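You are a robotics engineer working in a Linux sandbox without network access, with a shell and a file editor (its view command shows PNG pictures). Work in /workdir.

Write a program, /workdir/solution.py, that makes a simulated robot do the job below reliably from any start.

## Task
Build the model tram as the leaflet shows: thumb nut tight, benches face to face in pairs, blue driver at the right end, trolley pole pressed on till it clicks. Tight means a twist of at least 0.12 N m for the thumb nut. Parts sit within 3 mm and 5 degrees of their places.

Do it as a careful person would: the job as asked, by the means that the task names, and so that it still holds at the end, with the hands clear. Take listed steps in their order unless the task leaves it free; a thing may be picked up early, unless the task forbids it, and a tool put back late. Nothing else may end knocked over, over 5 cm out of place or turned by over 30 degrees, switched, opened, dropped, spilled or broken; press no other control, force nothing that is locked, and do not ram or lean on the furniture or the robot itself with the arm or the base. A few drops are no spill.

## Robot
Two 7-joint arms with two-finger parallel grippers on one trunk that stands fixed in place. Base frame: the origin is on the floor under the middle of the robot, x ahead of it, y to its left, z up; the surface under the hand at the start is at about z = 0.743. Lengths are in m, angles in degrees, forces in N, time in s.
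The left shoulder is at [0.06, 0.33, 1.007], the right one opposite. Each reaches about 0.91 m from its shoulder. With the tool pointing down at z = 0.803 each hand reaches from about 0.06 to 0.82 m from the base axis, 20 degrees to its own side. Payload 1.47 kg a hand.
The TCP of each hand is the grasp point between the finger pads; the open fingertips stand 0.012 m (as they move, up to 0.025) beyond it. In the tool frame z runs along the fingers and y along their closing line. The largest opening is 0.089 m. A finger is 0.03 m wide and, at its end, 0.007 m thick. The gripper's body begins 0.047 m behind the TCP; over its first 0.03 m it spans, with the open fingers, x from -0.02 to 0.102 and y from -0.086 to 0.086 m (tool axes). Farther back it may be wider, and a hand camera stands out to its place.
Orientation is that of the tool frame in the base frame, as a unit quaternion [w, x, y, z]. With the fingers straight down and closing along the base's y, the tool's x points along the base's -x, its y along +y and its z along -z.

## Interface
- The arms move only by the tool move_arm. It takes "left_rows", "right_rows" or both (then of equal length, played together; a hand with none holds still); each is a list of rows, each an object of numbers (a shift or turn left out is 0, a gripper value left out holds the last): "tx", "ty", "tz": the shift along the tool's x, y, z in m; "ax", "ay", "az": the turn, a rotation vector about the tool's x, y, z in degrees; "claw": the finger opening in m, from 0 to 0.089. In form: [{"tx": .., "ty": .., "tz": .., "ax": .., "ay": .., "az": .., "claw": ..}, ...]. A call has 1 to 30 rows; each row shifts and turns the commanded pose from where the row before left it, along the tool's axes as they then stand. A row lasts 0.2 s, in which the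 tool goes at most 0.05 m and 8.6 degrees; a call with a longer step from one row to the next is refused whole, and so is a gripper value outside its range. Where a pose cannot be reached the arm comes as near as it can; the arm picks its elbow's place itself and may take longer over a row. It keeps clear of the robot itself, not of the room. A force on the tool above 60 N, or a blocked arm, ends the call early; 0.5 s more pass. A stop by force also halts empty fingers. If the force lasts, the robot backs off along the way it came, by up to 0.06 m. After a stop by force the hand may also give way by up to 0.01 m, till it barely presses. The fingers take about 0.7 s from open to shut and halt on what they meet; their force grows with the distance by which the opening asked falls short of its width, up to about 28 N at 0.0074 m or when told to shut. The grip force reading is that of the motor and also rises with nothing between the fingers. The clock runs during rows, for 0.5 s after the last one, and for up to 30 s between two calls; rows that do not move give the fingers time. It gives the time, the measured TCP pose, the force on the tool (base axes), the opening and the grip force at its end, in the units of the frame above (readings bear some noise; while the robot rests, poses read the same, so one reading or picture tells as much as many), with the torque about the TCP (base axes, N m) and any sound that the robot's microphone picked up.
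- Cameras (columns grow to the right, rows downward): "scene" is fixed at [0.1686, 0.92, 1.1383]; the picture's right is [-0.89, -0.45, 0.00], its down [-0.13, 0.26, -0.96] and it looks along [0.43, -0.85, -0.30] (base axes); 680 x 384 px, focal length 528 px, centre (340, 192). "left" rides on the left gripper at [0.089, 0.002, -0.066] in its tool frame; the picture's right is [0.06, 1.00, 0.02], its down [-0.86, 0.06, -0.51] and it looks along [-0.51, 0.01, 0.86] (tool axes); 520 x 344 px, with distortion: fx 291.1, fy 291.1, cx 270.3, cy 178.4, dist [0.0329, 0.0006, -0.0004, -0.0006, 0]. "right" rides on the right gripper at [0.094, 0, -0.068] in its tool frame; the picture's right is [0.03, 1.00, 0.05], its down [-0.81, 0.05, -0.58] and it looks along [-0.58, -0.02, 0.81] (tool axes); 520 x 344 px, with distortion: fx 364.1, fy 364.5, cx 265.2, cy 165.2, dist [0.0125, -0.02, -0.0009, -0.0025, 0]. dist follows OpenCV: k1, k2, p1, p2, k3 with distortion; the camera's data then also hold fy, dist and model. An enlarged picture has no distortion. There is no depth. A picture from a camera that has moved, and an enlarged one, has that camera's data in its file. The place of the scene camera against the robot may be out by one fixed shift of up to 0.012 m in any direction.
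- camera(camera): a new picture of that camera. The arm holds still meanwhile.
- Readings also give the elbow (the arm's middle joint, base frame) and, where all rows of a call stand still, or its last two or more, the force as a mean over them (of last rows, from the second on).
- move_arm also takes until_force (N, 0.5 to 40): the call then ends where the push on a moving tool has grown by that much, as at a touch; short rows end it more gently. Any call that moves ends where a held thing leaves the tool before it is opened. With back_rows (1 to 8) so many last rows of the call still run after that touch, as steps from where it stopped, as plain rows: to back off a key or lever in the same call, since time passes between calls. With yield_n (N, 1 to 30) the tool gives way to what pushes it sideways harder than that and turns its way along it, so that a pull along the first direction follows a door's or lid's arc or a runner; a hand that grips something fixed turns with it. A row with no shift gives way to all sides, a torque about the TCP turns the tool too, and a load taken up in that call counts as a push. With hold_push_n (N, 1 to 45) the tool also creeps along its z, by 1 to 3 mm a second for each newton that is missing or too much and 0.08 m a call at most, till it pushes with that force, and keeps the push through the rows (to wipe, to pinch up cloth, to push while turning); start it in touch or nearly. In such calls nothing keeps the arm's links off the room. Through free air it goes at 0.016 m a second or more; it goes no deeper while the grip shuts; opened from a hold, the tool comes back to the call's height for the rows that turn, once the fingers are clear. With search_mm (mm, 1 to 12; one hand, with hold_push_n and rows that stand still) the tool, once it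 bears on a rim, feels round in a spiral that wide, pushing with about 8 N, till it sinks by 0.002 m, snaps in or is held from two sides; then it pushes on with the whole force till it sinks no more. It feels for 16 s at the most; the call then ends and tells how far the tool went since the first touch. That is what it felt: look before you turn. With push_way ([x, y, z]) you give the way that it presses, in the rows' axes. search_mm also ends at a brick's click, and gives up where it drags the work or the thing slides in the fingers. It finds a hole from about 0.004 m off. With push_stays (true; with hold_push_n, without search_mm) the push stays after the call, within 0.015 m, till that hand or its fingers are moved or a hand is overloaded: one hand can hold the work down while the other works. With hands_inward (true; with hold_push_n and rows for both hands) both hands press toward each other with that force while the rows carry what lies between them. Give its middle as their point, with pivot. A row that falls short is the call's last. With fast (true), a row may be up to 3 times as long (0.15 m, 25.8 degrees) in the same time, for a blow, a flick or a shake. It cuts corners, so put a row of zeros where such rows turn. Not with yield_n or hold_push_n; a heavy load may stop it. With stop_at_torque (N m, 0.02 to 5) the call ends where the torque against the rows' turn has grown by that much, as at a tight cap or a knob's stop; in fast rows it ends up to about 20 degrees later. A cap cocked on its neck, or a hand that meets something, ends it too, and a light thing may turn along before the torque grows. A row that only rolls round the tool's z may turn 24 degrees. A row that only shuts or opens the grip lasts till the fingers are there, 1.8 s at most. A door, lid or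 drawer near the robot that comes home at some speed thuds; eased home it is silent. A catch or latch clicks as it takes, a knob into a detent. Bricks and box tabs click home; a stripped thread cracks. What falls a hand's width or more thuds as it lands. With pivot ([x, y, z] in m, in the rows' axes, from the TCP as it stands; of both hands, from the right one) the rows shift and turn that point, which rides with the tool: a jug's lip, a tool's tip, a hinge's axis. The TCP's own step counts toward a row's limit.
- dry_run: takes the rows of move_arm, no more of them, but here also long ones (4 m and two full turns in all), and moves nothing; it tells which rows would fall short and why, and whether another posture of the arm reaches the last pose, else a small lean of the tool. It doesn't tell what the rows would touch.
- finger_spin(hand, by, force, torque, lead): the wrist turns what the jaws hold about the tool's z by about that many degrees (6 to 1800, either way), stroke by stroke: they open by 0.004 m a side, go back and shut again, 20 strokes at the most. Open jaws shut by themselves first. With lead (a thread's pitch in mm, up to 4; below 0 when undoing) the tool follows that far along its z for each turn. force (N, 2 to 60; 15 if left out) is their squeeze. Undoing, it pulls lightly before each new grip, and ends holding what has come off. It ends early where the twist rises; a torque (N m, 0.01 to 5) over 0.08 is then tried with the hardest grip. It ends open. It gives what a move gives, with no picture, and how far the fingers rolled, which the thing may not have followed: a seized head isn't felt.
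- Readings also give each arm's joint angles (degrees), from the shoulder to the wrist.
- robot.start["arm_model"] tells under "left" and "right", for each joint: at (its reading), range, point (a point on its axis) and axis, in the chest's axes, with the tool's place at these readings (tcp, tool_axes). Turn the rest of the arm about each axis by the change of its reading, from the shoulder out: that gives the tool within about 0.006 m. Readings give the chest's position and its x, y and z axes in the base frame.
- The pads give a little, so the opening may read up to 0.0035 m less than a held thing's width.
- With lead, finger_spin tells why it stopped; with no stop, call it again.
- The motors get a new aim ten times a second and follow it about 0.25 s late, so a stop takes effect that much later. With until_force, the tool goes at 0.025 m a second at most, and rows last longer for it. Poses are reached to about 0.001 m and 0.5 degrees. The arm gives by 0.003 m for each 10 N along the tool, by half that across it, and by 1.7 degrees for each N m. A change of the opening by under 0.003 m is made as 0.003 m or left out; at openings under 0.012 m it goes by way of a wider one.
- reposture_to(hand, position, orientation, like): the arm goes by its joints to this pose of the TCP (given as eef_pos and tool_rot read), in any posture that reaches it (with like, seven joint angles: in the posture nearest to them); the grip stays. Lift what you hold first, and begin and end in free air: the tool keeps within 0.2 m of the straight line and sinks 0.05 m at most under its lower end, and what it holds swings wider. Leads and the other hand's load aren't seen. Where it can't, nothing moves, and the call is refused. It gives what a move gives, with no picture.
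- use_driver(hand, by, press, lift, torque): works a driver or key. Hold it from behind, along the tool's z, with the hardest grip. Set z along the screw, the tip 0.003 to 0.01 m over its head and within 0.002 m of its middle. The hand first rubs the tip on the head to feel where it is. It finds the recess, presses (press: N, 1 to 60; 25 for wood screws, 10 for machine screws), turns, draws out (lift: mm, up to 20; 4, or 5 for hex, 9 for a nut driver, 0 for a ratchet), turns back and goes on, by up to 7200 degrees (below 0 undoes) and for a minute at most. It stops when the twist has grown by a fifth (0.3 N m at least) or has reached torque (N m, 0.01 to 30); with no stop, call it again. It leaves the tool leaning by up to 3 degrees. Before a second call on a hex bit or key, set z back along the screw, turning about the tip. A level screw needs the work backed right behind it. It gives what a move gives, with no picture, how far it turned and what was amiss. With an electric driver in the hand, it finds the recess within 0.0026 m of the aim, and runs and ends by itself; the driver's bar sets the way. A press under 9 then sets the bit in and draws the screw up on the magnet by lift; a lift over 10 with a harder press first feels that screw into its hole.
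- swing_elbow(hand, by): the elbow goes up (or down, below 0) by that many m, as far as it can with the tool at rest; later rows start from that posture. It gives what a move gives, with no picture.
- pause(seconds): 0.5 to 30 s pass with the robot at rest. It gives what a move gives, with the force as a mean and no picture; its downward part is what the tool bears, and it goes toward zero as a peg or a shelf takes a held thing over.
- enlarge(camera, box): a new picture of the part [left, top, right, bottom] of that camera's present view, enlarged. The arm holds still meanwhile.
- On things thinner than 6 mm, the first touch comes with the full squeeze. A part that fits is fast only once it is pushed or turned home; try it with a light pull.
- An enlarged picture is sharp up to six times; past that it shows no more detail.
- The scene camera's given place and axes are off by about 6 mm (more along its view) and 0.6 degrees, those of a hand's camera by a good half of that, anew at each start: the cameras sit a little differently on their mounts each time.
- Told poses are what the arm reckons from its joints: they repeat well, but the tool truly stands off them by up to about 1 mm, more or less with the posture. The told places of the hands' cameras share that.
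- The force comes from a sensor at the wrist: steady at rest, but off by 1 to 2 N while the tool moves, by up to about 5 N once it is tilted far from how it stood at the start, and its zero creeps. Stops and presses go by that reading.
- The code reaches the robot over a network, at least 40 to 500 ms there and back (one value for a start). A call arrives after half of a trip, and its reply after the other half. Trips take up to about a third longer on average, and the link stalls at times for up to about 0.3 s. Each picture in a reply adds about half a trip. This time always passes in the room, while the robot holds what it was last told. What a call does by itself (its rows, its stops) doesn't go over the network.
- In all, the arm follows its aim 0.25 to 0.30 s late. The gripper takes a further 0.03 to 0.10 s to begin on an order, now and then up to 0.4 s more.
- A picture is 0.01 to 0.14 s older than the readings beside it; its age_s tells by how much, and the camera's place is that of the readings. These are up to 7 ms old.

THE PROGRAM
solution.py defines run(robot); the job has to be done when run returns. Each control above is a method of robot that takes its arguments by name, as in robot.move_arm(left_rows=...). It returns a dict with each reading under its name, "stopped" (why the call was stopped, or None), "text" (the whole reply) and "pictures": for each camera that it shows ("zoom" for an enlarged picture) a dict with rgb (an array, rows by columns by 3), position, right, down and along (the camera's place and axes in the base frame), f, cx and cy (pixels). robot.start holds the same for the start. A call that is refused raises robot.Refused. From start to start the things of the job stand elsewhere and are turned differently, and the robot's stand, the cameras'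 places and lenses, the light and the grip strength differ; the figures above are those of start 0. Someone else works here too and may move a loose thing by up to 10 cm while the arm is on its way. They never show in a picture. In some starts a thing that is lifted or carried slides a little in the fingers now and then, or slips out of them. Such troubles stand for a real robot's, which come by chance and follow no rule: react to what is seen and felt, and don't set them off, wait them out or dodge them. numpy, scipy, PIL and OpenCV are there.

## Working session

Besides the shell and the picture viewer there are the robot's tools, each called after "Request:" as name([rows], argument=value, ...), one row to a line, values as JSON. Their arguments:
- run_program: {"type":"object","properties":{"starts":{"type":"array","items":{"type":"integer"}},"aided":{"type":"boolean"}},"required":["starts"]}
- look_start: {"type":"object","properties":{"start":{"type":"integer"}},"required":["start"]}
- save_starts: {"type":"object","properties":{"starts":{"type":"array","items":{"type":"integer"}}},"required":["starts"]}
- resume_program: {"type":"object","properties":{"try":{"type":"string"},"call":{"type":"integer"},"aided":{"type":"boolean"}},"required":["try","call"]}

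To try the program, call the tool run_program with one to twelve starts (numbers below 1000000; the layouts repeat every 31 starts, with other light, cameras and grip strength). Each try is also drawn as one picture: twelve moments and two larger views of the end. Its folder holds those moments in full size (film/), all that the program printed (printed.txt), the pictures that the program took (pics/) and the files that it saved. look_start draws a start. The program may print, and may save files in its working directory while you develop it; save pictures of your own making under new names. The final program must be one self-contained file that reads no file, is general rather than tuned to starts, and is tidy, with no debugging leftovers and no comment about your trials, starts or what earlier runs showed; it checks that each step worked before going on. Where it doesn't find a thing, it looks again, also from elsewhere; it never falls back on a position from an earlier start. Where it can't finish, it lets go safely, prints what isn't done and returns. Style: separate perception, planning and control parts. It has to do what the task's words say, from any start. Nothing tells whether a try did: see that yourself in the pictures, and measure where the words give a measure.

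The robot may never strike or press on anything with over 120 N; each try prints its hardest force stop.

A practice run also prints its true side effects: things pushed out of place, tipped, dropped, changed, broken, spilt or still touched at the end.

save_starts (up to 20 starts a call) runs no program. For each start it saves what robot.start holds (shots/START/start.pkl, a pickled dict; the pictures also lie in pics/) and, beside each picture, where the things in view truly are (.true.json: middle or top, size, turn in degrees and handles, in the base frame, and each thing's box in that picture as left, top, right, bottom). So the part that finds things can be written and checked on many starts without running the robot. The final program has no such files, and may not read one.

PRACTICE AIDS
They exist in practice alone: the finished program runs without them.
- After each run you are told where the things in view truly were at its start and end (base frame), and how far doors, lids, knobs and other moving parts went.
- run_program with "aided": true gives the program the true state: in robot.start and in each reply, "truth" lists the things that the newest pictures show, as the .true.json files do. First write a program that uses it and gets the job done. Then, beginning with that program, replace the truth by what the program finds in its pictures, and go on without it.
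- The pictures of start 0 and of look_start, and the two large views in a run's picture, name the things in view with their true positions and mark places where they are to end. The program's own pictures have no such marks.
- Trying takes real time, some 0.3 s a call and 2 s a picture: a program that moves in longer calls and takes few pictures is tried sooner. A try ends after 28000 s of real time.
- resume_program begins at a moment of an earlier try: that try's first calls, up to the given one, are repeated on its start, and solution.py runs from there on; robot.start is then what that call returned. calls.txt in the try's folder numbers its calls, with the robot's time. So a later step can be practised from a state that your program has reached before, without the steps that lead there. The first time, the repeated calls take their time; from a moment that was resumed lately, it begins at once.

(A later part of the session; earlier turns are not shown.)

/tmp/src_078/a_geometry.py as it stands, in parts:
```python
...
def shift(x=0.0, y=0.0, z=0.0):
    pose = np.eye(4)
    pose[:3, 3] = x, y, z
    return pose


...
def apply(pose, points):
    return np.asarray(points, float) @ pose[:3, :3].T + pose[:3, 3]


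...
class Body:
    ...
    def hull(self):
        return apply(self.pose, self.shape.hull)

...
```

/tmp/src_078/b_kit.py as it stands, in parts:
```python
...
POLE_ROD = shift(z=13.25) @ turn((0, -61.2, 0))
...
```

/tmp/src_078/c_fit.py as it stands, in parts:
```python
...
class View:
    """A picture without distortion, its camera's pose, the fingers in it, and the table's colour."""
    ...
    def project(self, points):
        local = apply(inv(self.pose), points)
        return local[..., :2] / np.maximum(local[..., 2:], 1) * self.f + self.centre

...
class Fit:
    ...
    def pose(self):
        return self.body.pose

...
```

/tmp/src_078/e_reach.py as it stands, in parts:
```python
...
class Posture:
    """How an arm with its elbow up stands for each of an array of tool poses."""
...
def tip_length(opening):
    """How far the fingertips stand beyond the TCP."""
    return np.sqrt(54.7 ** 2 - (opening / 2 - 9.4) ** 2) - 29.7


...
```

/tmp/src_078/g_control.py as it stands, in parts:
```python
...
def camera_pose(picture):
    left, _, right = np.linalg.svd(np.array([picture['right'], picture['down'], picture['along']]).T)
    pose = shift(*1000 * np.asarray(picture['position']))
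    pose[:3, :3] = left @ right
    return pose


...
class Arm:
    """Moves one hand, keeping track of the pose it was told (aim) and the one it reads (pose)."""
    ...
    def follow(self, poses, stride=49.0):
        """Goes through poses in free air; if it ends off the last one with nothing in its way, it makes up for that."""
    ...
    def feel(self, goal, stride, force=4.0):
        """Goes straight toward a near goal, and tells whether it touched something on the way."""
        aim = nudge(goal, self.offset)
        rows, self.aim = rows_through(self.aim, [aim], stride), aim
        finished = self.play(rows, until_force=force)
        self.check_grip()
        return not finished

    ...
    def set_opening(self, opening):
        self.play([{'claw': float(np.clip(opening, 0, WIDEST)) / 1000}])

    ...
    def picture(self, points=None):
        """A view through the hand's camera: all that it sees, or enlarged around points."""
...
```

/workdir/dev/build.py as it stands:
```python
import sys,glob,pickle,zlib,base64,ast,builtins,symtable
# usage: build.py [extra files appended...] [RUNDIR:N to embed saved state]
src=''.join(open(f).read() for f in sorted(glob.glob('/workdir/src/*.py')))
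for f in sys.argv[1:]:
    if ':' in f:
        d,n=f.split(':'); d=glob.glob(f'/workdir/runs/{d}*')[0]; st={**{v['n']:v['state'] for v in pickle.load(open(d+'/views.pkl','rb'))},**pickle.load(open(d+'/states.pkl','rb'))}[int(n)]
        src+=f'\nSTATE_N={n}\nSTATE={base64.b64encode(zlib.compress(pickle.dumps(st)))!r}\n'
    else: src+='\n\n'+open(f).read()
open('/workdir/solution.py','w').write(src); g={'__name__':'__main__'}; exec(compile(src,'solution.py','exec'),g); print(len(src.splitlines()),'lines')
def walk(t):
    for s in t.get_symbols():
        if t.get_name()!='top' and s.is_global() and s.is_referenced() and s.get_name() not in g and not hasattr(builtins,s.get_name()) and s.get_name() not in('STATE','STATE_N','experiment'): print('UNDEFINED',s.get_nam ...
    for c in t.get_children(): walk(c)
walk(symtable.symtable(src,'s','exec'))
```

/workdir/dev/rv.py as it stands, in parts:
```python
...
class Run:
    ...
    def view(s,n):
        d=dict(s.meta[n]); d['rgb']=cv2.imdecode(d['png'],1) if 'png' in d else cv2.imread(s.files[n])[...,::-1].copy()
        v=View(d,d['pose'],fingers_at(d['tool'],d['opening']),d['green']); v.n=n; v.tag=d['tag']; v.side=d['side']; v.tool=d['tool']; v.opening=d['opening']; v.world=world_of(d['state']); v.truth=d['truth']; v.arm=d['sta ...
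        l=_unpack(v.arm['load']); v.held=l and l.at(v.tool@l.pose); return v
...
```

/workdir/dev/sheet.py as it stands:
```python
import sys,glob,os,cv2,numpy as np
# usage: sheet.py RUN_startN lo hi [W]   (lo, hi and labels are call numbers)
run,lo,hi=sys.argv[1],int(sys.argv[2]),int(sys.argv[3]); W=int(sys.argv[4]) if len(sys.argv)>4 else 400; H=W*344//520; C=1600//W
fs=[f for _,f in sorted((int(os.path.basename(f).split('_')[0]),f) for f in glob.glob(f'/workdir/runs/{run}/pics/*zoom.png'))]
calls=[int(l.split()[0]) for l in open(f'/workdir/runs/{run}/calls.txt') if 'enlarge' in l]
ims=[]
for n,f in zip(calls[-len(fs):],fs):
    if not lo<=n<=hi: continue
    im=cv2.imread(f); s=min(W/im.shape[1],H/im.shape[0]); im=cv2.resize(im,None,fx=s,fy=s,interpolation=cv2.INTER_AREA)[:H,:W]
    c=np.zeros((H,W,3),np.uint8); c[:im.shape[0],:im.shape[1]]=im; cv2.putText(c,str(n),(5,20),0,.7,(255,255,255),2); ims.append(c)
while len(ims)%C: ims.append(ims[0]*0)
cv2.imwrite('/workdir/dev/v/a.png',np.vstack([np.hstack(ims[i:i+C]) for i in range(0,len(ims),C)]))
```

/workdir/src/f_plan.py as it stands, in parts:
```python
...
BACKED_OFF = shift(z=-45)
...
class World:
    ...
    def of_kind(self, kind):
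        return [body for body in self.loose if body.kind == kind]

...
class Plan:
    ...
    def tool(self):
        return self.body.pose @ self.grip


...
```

Request:
resume_program(try="085_start228", call=246, aided=true)

```text
start 228: the program crashed; ended at 813 s after 268 calls; force stops 1, the hardest at 60 N; side effects: tram pole is still touched; picture: runs/086_start228/film.png
truly, at the start (base frame, m): cobbled plinth middle [0.661, -0.146, 0.768], turned 98.0 degrees; wheelset middle [0.365, -0.242, 0.747], turned -113.0 degrees; wheelset middle [0.521, -0.374, 0.747], turned 23.0 degrees; tram truck middle [0.53, -0.07, 0.749], turned 114.0 degrees; tram floor middle [0.435, -0.044, 0.74], turned -94.0 degrees; tram bench middle [0.595, 0.1, 0.75], turned 85.0 degrees; tram bench middle [0.835, -0.314, 0.75], turned -3.0 degrees; tram bench middle [0.514, 0.399, 0.75], turned 129.0 degrees; tram bench middle [0.433, -0.268, 0.75], turned -36.0 degrees; driver figure middle [0.499, -0.528, 0.756], turned -61.0 degrees; passenger figure middle [0.421, -0.196, 0.756], turned 29.0 degrees; tram side middle [0.525, 0.206, 0.768], turned -94.0 degrees; tram side middle [0.569, 0.203, 0.768], turned 86.0 degrees; tram cab middle [0.532, -0.435, 0.764], turned 134.0 degrees; tram cab middle [0.484, -0.287, 0.764], turned -47.0 degrees; tram roof middle [0.679, 0.12, 0.751], turned -102.0 degrees
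truly, at the end (base frame, m): cobbled plinth middle [0.579, -0.081, 0.768], turned 68.0 degrees; wheelset middle [0.365, -0.242, 0.747], turned -113.0 degrees; tram truck middle [0.77, 0.309, 0.749], turned 180.0 degrees; tram floor middle [0.435, -0.044, 0.74], turned -94.0 degrees; tram bench middle [0.595, 0.1, 0.75], turned 85.0 degrees; tram bench middle [0.514, 0.399, 0.75], turned 129.0 degrees; tram bench middle [0.433, -0.268, 0.75], turned -36.0 degrees; driver figure middle [0.499, -0.528, 0.756], turned -61.0 degrees; passenger figure middle [0.421, -0.196, 0.756], turned 29.0 degrees; tram side middle [0.525, 0.206, 0.768], turned -94.0 degrees; tram side middle [0.569, 0.203, 0.768], turned 86.0 degrees; tram cab middle [0.532, -0.435, 0.764], turned 134.0 degrees; tram cab middle [0.484, -0.287, 0.764], turned -47.0 degrees; tram roof middle [0.71, 0.16, 0.751], turned 120.0 degrees; destination box middle [0.361, -0.017, 0.744], turned 90.0 degrees; destination box middle [0.58, -0.389, 0.744], turned 74.0 degrees
holds 286 True 2.4 2.5
Setback: the pole does not sit right in the fingers
holds 324 False 0.0 2.5
Setback: the fingers did not close on the pole
holds 357 False 0.0 2.5
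Setback: the fingers did not close on the pole
holds 392 False 0.0 2.5
Setback: the fingers did not close on the pole
holds 425 False 0.0 2.5
Setback: the fingers did not close on the pole
holds 490 True 3.6 2.5
holds 492 True 3.6 2.5
holds 502 True 3.6 2.5
ready to build in
probe only
```

```bash
cd /workdir && cp /tmp/solution_078.py solution.py; grep -E "PLAN|grasp|PIN|SETBACK|CAL" runs/086_start228/log.txt | cut -c1-200
```

```text
[260 385s]   PIN pole [ 753. -394.  744.] 12 (array([ 751., -395.,  744.]), array([0.17, 0.99, 0.02])) 0.76
[260 385s] PLAN trolley pole right pole [ 751. -395.  744.] cost 24.3 w24.0 lean 17 up [0.2 1.  0. ] [ 780. -549.  748.] [0.2 1.  0. ] to 17
[268 414s]   grasp 24.0/24.0 [-0.89  0.   -0.1  -0.   -0.3   0.  ] [-0.4  0.3  1. ]
[278 429s] PLAN trolley pole right pole [ 760. -520.  744.] cost 14.6 w2.5 lean 38 up [0.2 1.  0. ] handover [730. -99. 807.]
[286 441s]   grasp 2.4/2.5 [ 0.08  0.    2.33  0.   -0.19 -0.  ] [-0.9  1.6  1.7]
[288 442s] SETBACK the pole does not sit right in the fingers 1
[316 486s]   PIN pole [ 752. -527.  743.] 12 (array([ 749., -526.,  743.]), array([-0.47,  0.12, -0.88])) 0.75
[316 486s] PLAN trolley pole right pole [ 749. -526.  743.] cost 12.6 w2.5 lean 2 up [-0.5  0.1 -0.9] handover [721. -68. 821.]
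[326 506s] SETBACK the fingers did not close on the pole 1
[349 537s]   PIN pole [ 751. -527.  744.] 12 (array([ 749., -526.,  743.]), array([-0.47,  0.09, -0.88])) 0.74
[349 537s] PLAN trolley pole right pole [ 749. -526.  743.] cost 12.5 w2.5 lean 3 up [-0.5  0.1 -0.9] handover [721. -68. 821.]
[359 557s] SETBACK the fingers did not close on the pole 1
[381 588s]   PIN pole [ 751. -527.  744.] 12 (array([ 750., -527.,  743.]), array([-0.46,  0.1 , -0.88])) 0.8
[381 588s] PLAN trolley pole right pole [ 750. -527.  743.] cost 12.5 w2.5 lean 3 up [-0.5  0.1 -0.9] handover [721. -66. 814.]
[394 615s] SETBACK the fingers did not close on the pole 1
[415 644s]   PIN pole [ 752. -527.  744.] 12 (array([ 750., -526.,  743.]), array([-0.47,  0.12, -0.88])) 0.76
[415 644s] PLAN trolley pole right pole [ 750. -526.  743.] cost 12.7 w2.5 lean 2 up [-0.5  0.1 -0.9] handover [721. -66. 814.]
[427 669s] SETBACK the fingers did not close on the pole 1
[449 700s]   PIN pole [ 752. -529.  744.] 12 (array([ 750., -526.,  743.]), array([-0.46, -0.06, -0.88])) 0.82
[449 700s] PLAN trolley pole right pole [ 750. -526.  743.] cost 19.1 w24.0 lean 4 up [-0.5 -0.1 -0.9] [ 686. -520.  753.] [-0.5  0.  -0.9] to 3
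[460 726s]   grasp 24.0/24.0 [ 0.54  0.   -0.38 -0.    0.26 -0.  ] [ 0.  -0.2  0.6]
[481 756s]   PIN pole [ 720. -520.  743.] 12 (array([ 721., -520.,  742.]), array([-0.46,  0.03, -0.89])) 0.78
[481 756s] PLAN trolley pole right pole [ 721. -520.  742.] cost 15.4 w2.5 lean 12 up [-0.5  0.  -0.9] handover [721. -68. 821.]
[490 777s]   grasp 3.6/2.5 [ 0.11  0.    0.03  0.   -0.01  0.  ] [-0.2  0.1  0.9]
[506 802s]   grasp 24.8/24 [ 0.28  0.    0.11  0.   -0.09  0.  ] [ 0.2  0.5 -0.1]
```

```bash
cd /workdir && awk -F'[[ ]' '$2>=278 && $2<=326' runs/086_start228/log.txt | grep -v "note\|fit <\|fit best\|fit recog" | cut -c1-330 | head -40; grep -n "   <" runs/086_start228/log.txt | cut -c1-300 | head; sed -n 118,218p src/f_plan.py
```

```text
[278 429s] PLAN trolley pole right pole [ 760. -520.  744.] cost 14.6 w2.5 lean 38 up [0.2 1.  0. ] handover [730. -99. 807.]
[282 434s]     fit _fit_or_forget pole q=0.89 n=328 [-0.99 -1.07 -0.08  0.   -0.    0.15]
[282 434s]     fit _fit_or_forget pole q=0.89 n=329 [-0.99 -1.07 -0.09  0.   -0.    0.15]
[286 441s]    < move_arm stops so far: 1, the hardest at 60 N | stopped in row 1 (right hand): the force on the tool passed its limit at 60 N (the readings are from after the stop); the commanded pose is now the measured one
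[286 441s]   grasp 2.4/2.5 [ 0.08  0.    2.33  0.   -0.19 -0.  ] [-0.9  1.6  1.7]
[288 442s]     fit check_load pole q=0.28 n=240 [-1.32 -0.27 -0.01  0.05 -0.17 -0.28]
[288 442s]     fit check_load pole q=0.32 n=213 [-3.7   0.99 11.97 -0.87  2.63  1.42]
[288 442s] SETBACK the pole does not sit right in the fingers 1
[293 454s]     felt False 0.04 above goal; xy [-0.1 -1.7] F [-0.1 -0.3  2.1]
[316 486s]   PIN pole [ 752. -527.  743.] 12 (array([ 749., -526.,  743.]), array([-0.47,  0.12, -0.88])) 0.75
[316 486s] PLAN trolley pole right pole [ 749. -526.  743.] cost 12.6 w2.5 lean 2 up [-0.5  0.1 -0.9] handover [721. -68. 821.]
[320 496s]     fit _fit_or_forget pole q=0.72 n=347 [ 0.96 -0.31 -0.25  0.   -0.   -0.65]
[320 496s]     fit _fit_or_forget pole q=0.72 n=350 [ 0.98 -0.32 -0.25  0.   -0.   -0.67]
[326 506s] SETBACK the fingers did not close on the pole 1
14:[286 441s]    < move_arm stops so far: 1, the hardest at 60 N | stopped in row 1 (right hand): the force on the tool passed its limit at 60 N (the readings are from after the stop); the commanded pose is now the measured one
        """Puts all of the model at its true height, so that errors in that do not add up from one fit to the next."""
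        def lift(part, z):
            part.pose = shift(z=z - part.pose[2, 3]) @ part.pose

        lift(self.model['plinth'], self.table.level)
        for seat in SEATS:
            if seat.name in self.model:
                lift(self.model[seat.name], self.place_of(seat)[2, 3])


@dataclass
class Grips:
    """Tool poses in a part's frame, with the width held and a cost for each."""
    poses: np.ndarray
    widths: np.ndarray
    costs: np.ndarray

    def best(self, more_costs, count=None):
        """Some of the grips that stay possible with more costs, the cheapest first."""
        costs = self.costs + more_costs
        kept = cheapest(costs, count)
        return Grips(self.poses[kept], self.widths[kept], costs[kept])


@dataclass
class Plan:
    """An arm takes a body with a grip and brings it to its seat (ending) or to a goal: a free spot or the other hand.

    In a 'rough' manner the body may turn in the fingers; 'pushing' or 'dragging', they stay shut behind it or on it;
    'drawing', they hold a part of the model and move it without lifting."""
    cost: float
    side: str
    body: Body
    grip: np.ndarray
    width: float
    goal: np.ndarray = None
    ending: np.ndarray = None
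    onward: 'Plan' = None
    manner: str = 'exact'

    @property
    def tool(self):
        return self.body.pose @ self.grip


@functools.cache
def moving_grips(kind):
    """Grips from all around a part's pinches in which only the pads touch it."""
    shape, found = SHAPES[kind], []
    for point, axis, width in PINCHES[kind]:
        frame = shift(*point)
        along = unit(np.cross(axis, np.cross(axis, Z if abs(axis[2]) < 0.8 else Y)))
        frame[:3, :3] = np.c_[np.cross(axis, along), axis, along]
        closed, opened = (hand_at(width + extra) for extra in (1, SPREAD))
        is_small = width < 10 or shape.radius < 25
        asides, depths = ((0, -8, 8, -12.5, 12.5), (2, 3.5, 6, 10)) if is_small else ((0, -8, 8), (3, 6, 10))
        for lean, flip, depth, aside in itertools.product(range(0, 360, 15), (0, 180), depths, asides):
            grip = frame @ turn(Y * lean) @ turn(Z * flip) @ shift(aside, 0, depth - tip_length(width))
            room = opened.room_around(shape, grip) if closed.room_around(shape, grip) > 0.1 else 0
            if room > 0.1:
                lever, is_pin = norm((point - shape.middle)[:2]), width == 6
                cost = 6 / depth + abs(aside) / 8 + lever / 30 + 6 * is_pin + 1.5 * max(0, 2 - room)
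                found.append((grip, width, cost))
    return Grips(*map(np.array, zip(*found)))


def rough_grips(body):
    """Grips from above across whatever a part shows there; it turns in the fingers as they close."""
    axes, found = np.array([axis for _, axis, _ in PINCHES[body.kind]]), []
    for yaw, lean, aside in itertools.product(range(0, 360, 15), range(-50, 51, 25), (0, -9, 9, -15, 15)):
        frame = inv(body.pose) @ shift(*body.middle) @ turn(Z * yaw) @ turn(Y * lean) @ DOWN @ shift(aside)
        points = apply(inv(frame), body.shape.skin)
        between = points[np.abs(points[:, 0]) < 16]
        low, high = between.min(0), between.max(0)
        width, askew = np.ceil(high[1] - low[1]) - 5, np.sqrt(1.001 - (axes @ frame[:3, 1]) ** 2).min()
        for share in (0.35, 0.5, 0.65, 0.8) if width < 70 else ():
            depth = min(30, share * (high[2] - low[2]))
            grip = frame @ shift(0, (low[1] + high[1]) / 2, low[2] + depth - tip_length(0.7 * width))
            found.append((grip, max(width, 2), 8 * askew + 3 / share + (aside / 7) ** 2))
    return Grips(*map(np.array, zip(*found)))


def fingertip_first(attitudes):
    """Tool poses of some attitudes that put the lowest point of the shut fingers at the origin."""
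    fingers = apply_each(attitudes, hand_at(0).fingers)
    return np.array([shift(*-points[points[:, 2] < points[:, 2].min() + 0.1].mean(0))
                     for points in fingers]) @ attitudes


def sliding_tools(skin, manner):
    """Poses of a shut hand that is to move a part's points along y: behind them for pushing, on them for dragging."""
    lane = skin[np.abs(skin[:, 0]) < 18]
    if manner == 'pushing':
        tip, rolls = shift(y=lane[:, 1].min() - 18), (0, 180)
    else:
        tip, rolls = shift(z=lane[np.abs(lane[:, 1]) < 16, 2].max(initial=0) + 2), range(0, 360, 45)
    return tip @ fingertip_first(np.array([turn(Z * roll) @ turn(Y * lean) @ DOWN
                                           for roll in rolls for lean in range(-50, 51, 25)]))


@functools.cache
```

```bash
cd /workdir/dev && python3 rv.py 086_start228 279-290 317-324 482-492 && python3 - <<'E'
from rv import *
R=Run('086_start228'); print(R.view(list(R.meta)[0]).world.table.level)
print([(n,m['tag']) for n,m in R.meta.items() if m['tag'] in('locate','hand_over','set_down')])
E
```

```text
735.8938164739066
[(264, 'locate'), (274, 'set_down'), (282, 'locate'), (288, 'hand_over'), (320, 'locate'), (353, 'locate'), (388, 'locate'), (421, 'locate'), (456, 'locate'), (465, 'set_down'), (486, 'locate'), (492, 'hand_over'), (501, 'hand_over'), (502, 'hand_over'), (514, 'hand_over')]
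```

View /workdir/dev/v/a.png

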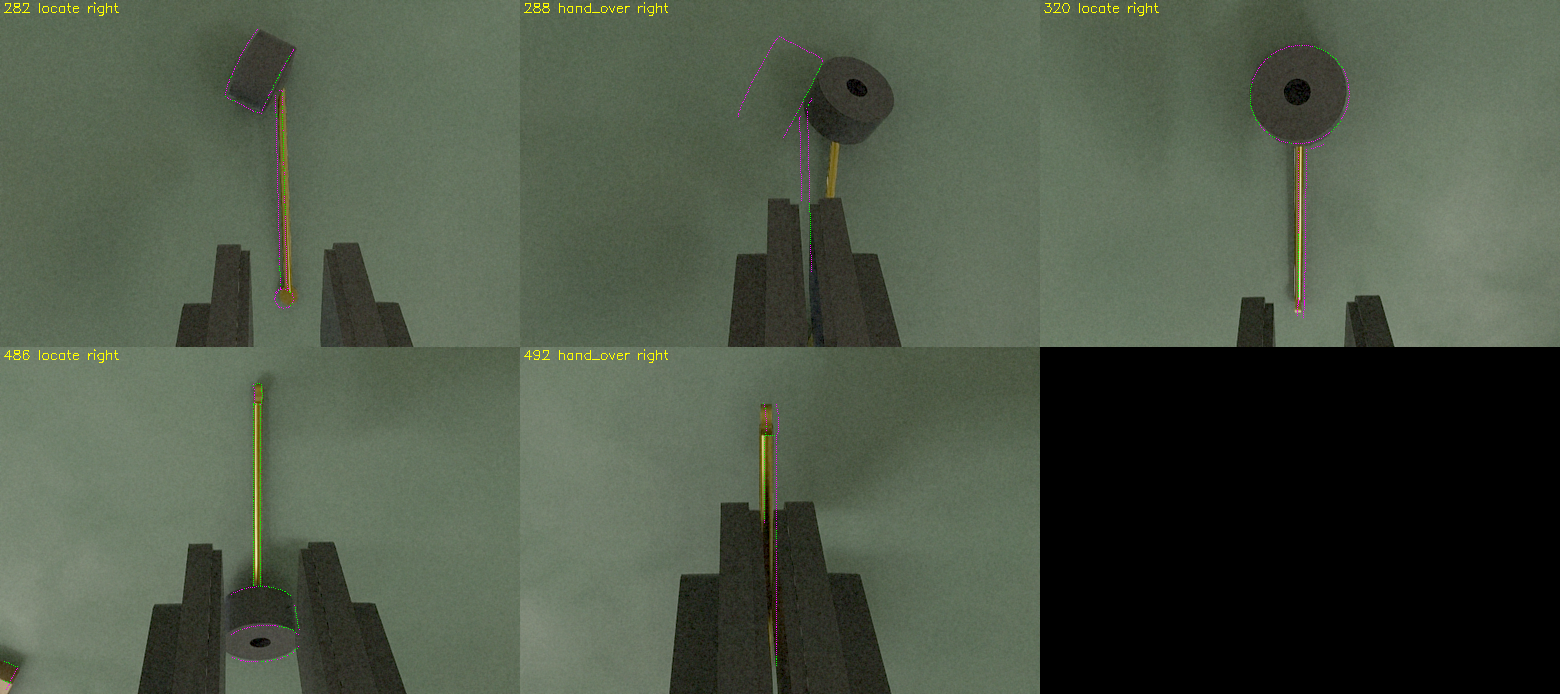

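```bash
cd /workdir/dev && cat > u5.py <<'E'
from rv import *
R=Run('086_start228')
for n in (282,320,353,388,421,486):
    v=R.view(n); w=v.world; pole=w.of_kind('pole')[0]; tool=v.tool@inv(BACKED_OFF)
    rod=apply(pole.pose@POLE_ROD,np.outer(np.arange(0,70),Z)); loc=apply(inv(tool),rod); k=np.abs(loc[:,0])<14.5
    tips=apply(tool,[(s*15.5,0,tip_length(2.5)) for s in(-1,1)])
    print(n,'tips',tips[:,2]-w.table.level,'rod',rod[k][[0,-1],2]-w.table.level,'depth',(tip_length(2.5)-loc[k][[0,-1],2]),'along',np.flatnonzero(k)[[0,-1]],'low',pole.hull[:,2].min()-w.table.level, 'stretch',Posture(tool,'right').stretch.round())
E
python3 u5.py; grep -n "^SPREAD\|^BACKED_OFF" ../src/*.py; grep -n "def _fits" -A22 ../src/f_plan.py; grep -n "def _usable\|def _reachable\|def _grip_costs\|def " ../src/f_plan.py | sed -n 28,70p
```

```text
282 tips [ 2.46 21.49] rod [10.04  5.65] depth [-13.3    2.77] along [16 48] low 0.0 stretch 597.0
320 tips [1.03 1.89] rod [4.97 4.6 ] depth [3.12 3.53] along [32 60] low 0.0 stretch 623.0
353 tips [1.76 2.49] rod [5.17 5.  ] depth [2.69 3.18] along [34 62] low 0.0 stretch 615.0
388 tips [2.7  1.73] rod [4.73 4.26] depth [2.08 2.5 ] along [34 62] low 0.0 stretch 618.0
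421 tips [1.24 0.29] rod [4.92 4.53] depth [3.7  4.17] along [33 61] low 0.0 stretch 623.0
486 tips [1.15 7.68] rod [4.31 3.45] depth [ 2.93 -4.03] along [26 55] low 0.0 stretch 568.0
../src/f_plan.py:7:SPREAD = 14.0
../src/f_plan.py:8:BACKED_OFF = shift(z=-45)
300:    def _fits(self, tool, width, side):
301-        approach = np.array([tool, tool @ shift(z=-20), tool @ BACKED_OFF])
302-        return self.terrain.headroom(tool, width, side) > 0.4 \
303-            and self.terrain.headroom(approach, width + SPREAD, side).min() > 0.4
304-
305-    @functools.cached_property
306-    def _exits(self):
307-        """Series of level shifts after which the body can be lifted without catching on the model, the best first."""
308-        world, skin, on_the_spot = self.world, apply(self.body.pose, self.body.shape.skin), np.eye(4)[None]
309-        if self.body in world.model.values() or not world.overhangs(skin, 10):
310-            return [on_the_spot]
311-        ways = [np.array([shift(*apply(turn(Z * yaw), share * distance * X)) for share in np.linspace(0, 1, 6)])
312-                for distance in range(6, 66, 6) for yaw in range(0, 360, 15)]
313-        exits = [steps for steps in ways
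314-                 if not world.overhangs(apply(steps[-1], skin), 10) and self._can_slide(skin, steps)]
315-        return exits[:20] + [on_the_spot] * (not world.overhangs(skin, 3))
316-
317-    def way_out(self, tool, width, side):
318-        """The shift with which a grip draws the body from under the model, or None if the hand has no room for any."""
319-        return next((steps[-1] for steps in self._exits
320-                     if len(steps) == 1 or self.terrain.headroom(steps @ tool, width, side).min() > -1), None)
321-
322-    def _pick_costs(self, grips, side):
159:    def tool(self):
164:def moving_grips(kind):
184:def rough_grips(body):
200:def fingertip_first(attitudes):
207:def sliding_tools(skin, manner):
219:def seating_grips(kind):
229:def handover_costs(kind):
242:def entry_costs(kind, place, tools, side):
248:def best_entry(arm, place):
253:def lean_costs(tools):
258:def effort(tools, side):
263:def edge_costs(table, points):
268:def barred_by_table(grips, pose, level=0.0):
277:def cheapest(costs, limit=None):
283:def in_order(costs, limit=None):
287:def by_cost(plans):
294:    def __init__(self, world, body, ignored=None, kept_free=()):
300:    def _fits(self, tool, width, side):
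306:    def _exits(self):
317:    def way_out(self, tool, width, side):
322:    def _pick_costs(self, grips, side):
332:    def _picks(self):
335:    def _seating_costs(self, seat, side):
346:    def can_seat(self, seat):
349:    def direct(self, seat):
357:    def rough_picks(self):
366:    def slides(self, manner):
384:    def _can_slide(self, skin, steps):
391:    def _is_open(self, pose):
404:    def spots(self, up):
420:    def moves(self, goals, goal_costs):
441:    def moves_aside(self):
445:    def moves_nearer(self):
453:    def set_downs(self, arm):
463:    def _onward_grips(self, seat, rank, side):
478:    def stagings(self, seat, rank):
498:    def handovers(self, seat):
511:    def _meetings(self, giver, giving, taker, taking):
532:    def plans(self, seat):
538:    def makeshifts(self):
546:def next_moves(world, seat):
571:def obstructing(world, seat):
581:def holding_down(world, side):
```

```bash
cd /workdir && sed -n 319,325p runs/086_start228/calls.txt; cat > dev/e6.py <<'E'
def run(robot):
    np.set_printoptions(precision=2,suppress=True,linewidth=220)
    arm=Arm(robot,'right'); t=arm.pose
    sc=robot.camera(camera='scene')['pictures']['scene']; p=View(sc,camera_pose(sc)).project(apply(t,Z*24))
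    def show(w):
        print(w,'tips',apply(arm.pose,[(s*15.5,0,tip_length(arm.opening)) for s in(-1,1)])[:,2],arm.opening,arm.force)
        robot.enlarge(camera='scene',box=[int(p[0]-42),int(p[1]-30),int(p[0]+42),int(p[1]+18)]); arm.picture(apply(arm.pose,[(40,0,24),(-16,0,24)]))
    show('start'); arm.set_opening(0); show('shut'); arm.follow([shift(z=12)@t],4); show('lifted'); arm.follow([shift(z=3)@t],4); arm.set_opening(16.5)
    print(arm.feel(shift(z=-12)@t,0.7,3)); show('table'); arm.follow([shift(z=1.2)@arm.pose]); arm.set_opening(0); show('shut'); arm.follow([shift(z=12)@t],4); show('lifted')
    raise SystemExit('probe only')
E
python3 dev/build.py dev/e6.py
```

```text
319 496.4 s move_arm
320 496.5 s enlarge
321 498.2 s move_arm
322 500.6 s move_arm
323 502.1 s move_arm
324 503.1 s move_arm
325 504.1 s move_arm
3398 lines
```

Request:
resume_program(try="086_start228", call=323, aided=true)

```text
start 228: the program crashed; ended at 516 s after 22 calls; force stops 1, the hardest at 60 N; side effects: tram pole is still touched; picture: runs/087_start228/film.png
truly, at the start (base frame, m): cobbled plinth middle [0.661, -0.146, 0.768], turned 98.0 degrees; wheelset middle [0.365, -0.242, 0.747], turned -113.0 degrees; wheelset middle [0.521, -0.374, 0.747], turned 23.0 degrees; tram truck middle [0.53, -0.07, 0.749], turned 114.0 degrees; tram floor middle [0.435, -0.044, 0.74], turned -94.0 degrees; tram bench middle [0.595, 0.1, 0.75], turned 85.0 degrees; tram bench middle [0.835, -0.314, 0.75], turned -3.0 degrees; tram bench middle [0.514, 0.399, 0.75], turned 129.0 degrees; tram bench middle [0.433, -0.268, 0.75], turned -36.0 degrees; driver figure middle [0.499, -0.528, 0.756], turned -61.0 degrees; passenger figure middle [0.421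, -0.196, 0.756], turned 29.0 degrees; tram side middle [0.525, 0.206, 0.768], turned -94.0 degrees; tram side middle [0.569, 0.203, 0.768], turned 86.0 degrees; tram cab middle [0.532, -0.435, 0.764], turned 134.0 degrees; tram cab middle [0.484, -0.287, 0.764], turned -47.0 degrees; tram roof middle [0.679, 0.12, 0.751], turned -102.0 degrees
truly, at the end (base frame, m): cobbled plinth middle [0.579, -0.081, 0.768], turned 68.0 degrees; wheelset middle [0.365, -0.242, 0.747], turned -113.0 degrees; tram truck middle [0.77, 0.309, 0.749], turned 180.0 degrees; tram floor middle [0.435, -0.044, 0.74], turned -94.0 degrees; tram bench middle [0.595, 0.1, 0.75], turned 85.0 degrees; tram bench middle [0.514, 0.399, 0.75], turned 129.0 degrees; tram bench middle [0.433, -0.268, 0.75], turned -36.0 degrees; driver figure middle [0.499, -0.528, 0.756], turned -61.0 degrees; passenger figure middle [0.421, -0.196, 0.756], turned 29.0 degrees; tram side middle [0.525, 0.206, 0.768], turned -94.0 degrees; tram side middle [0.569, 0.203, 0.768], turned 86.0 degrees; tram cab middle [0.532, -0.435, 0.764], turned 134.0 degrees; tram cab middle [0.484, -0.287, 0.764], turned -47.0 degrees; tram roof middle [0.71, 0.16, 0.751], turned 120.0 degrees; destination box middle [0.361, -0.017, 0.744], turned 90.0 degrees; destination box middle [0.58, -0.389, 0.744], turned 74.0 degrees
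start tips [738.41 739.26] 16.0 [-0.3  0.1  0.7]
shut tips [739.48 740.38] 0.0 [0.2 0.5 1.9]
lifted tips [751.2  752.05] 0.0 [-0.1  0.5  0.8]
True
table tips [734.61 735.45] 16.0 [-0.6  0.5  1.4]
shut tips [735.89 736.74] 4.0 [0.  0.3 0.7]
lifted tips [750.7  751.75] 4.0 [-0.1  0.3  0.2]
probe only
```

```bash
cd /workdir && cp /tmp/solution_078.py solution.py; python3 dev/sheet.py 087_start228 0 9999 400
```

```text
(no output)
```

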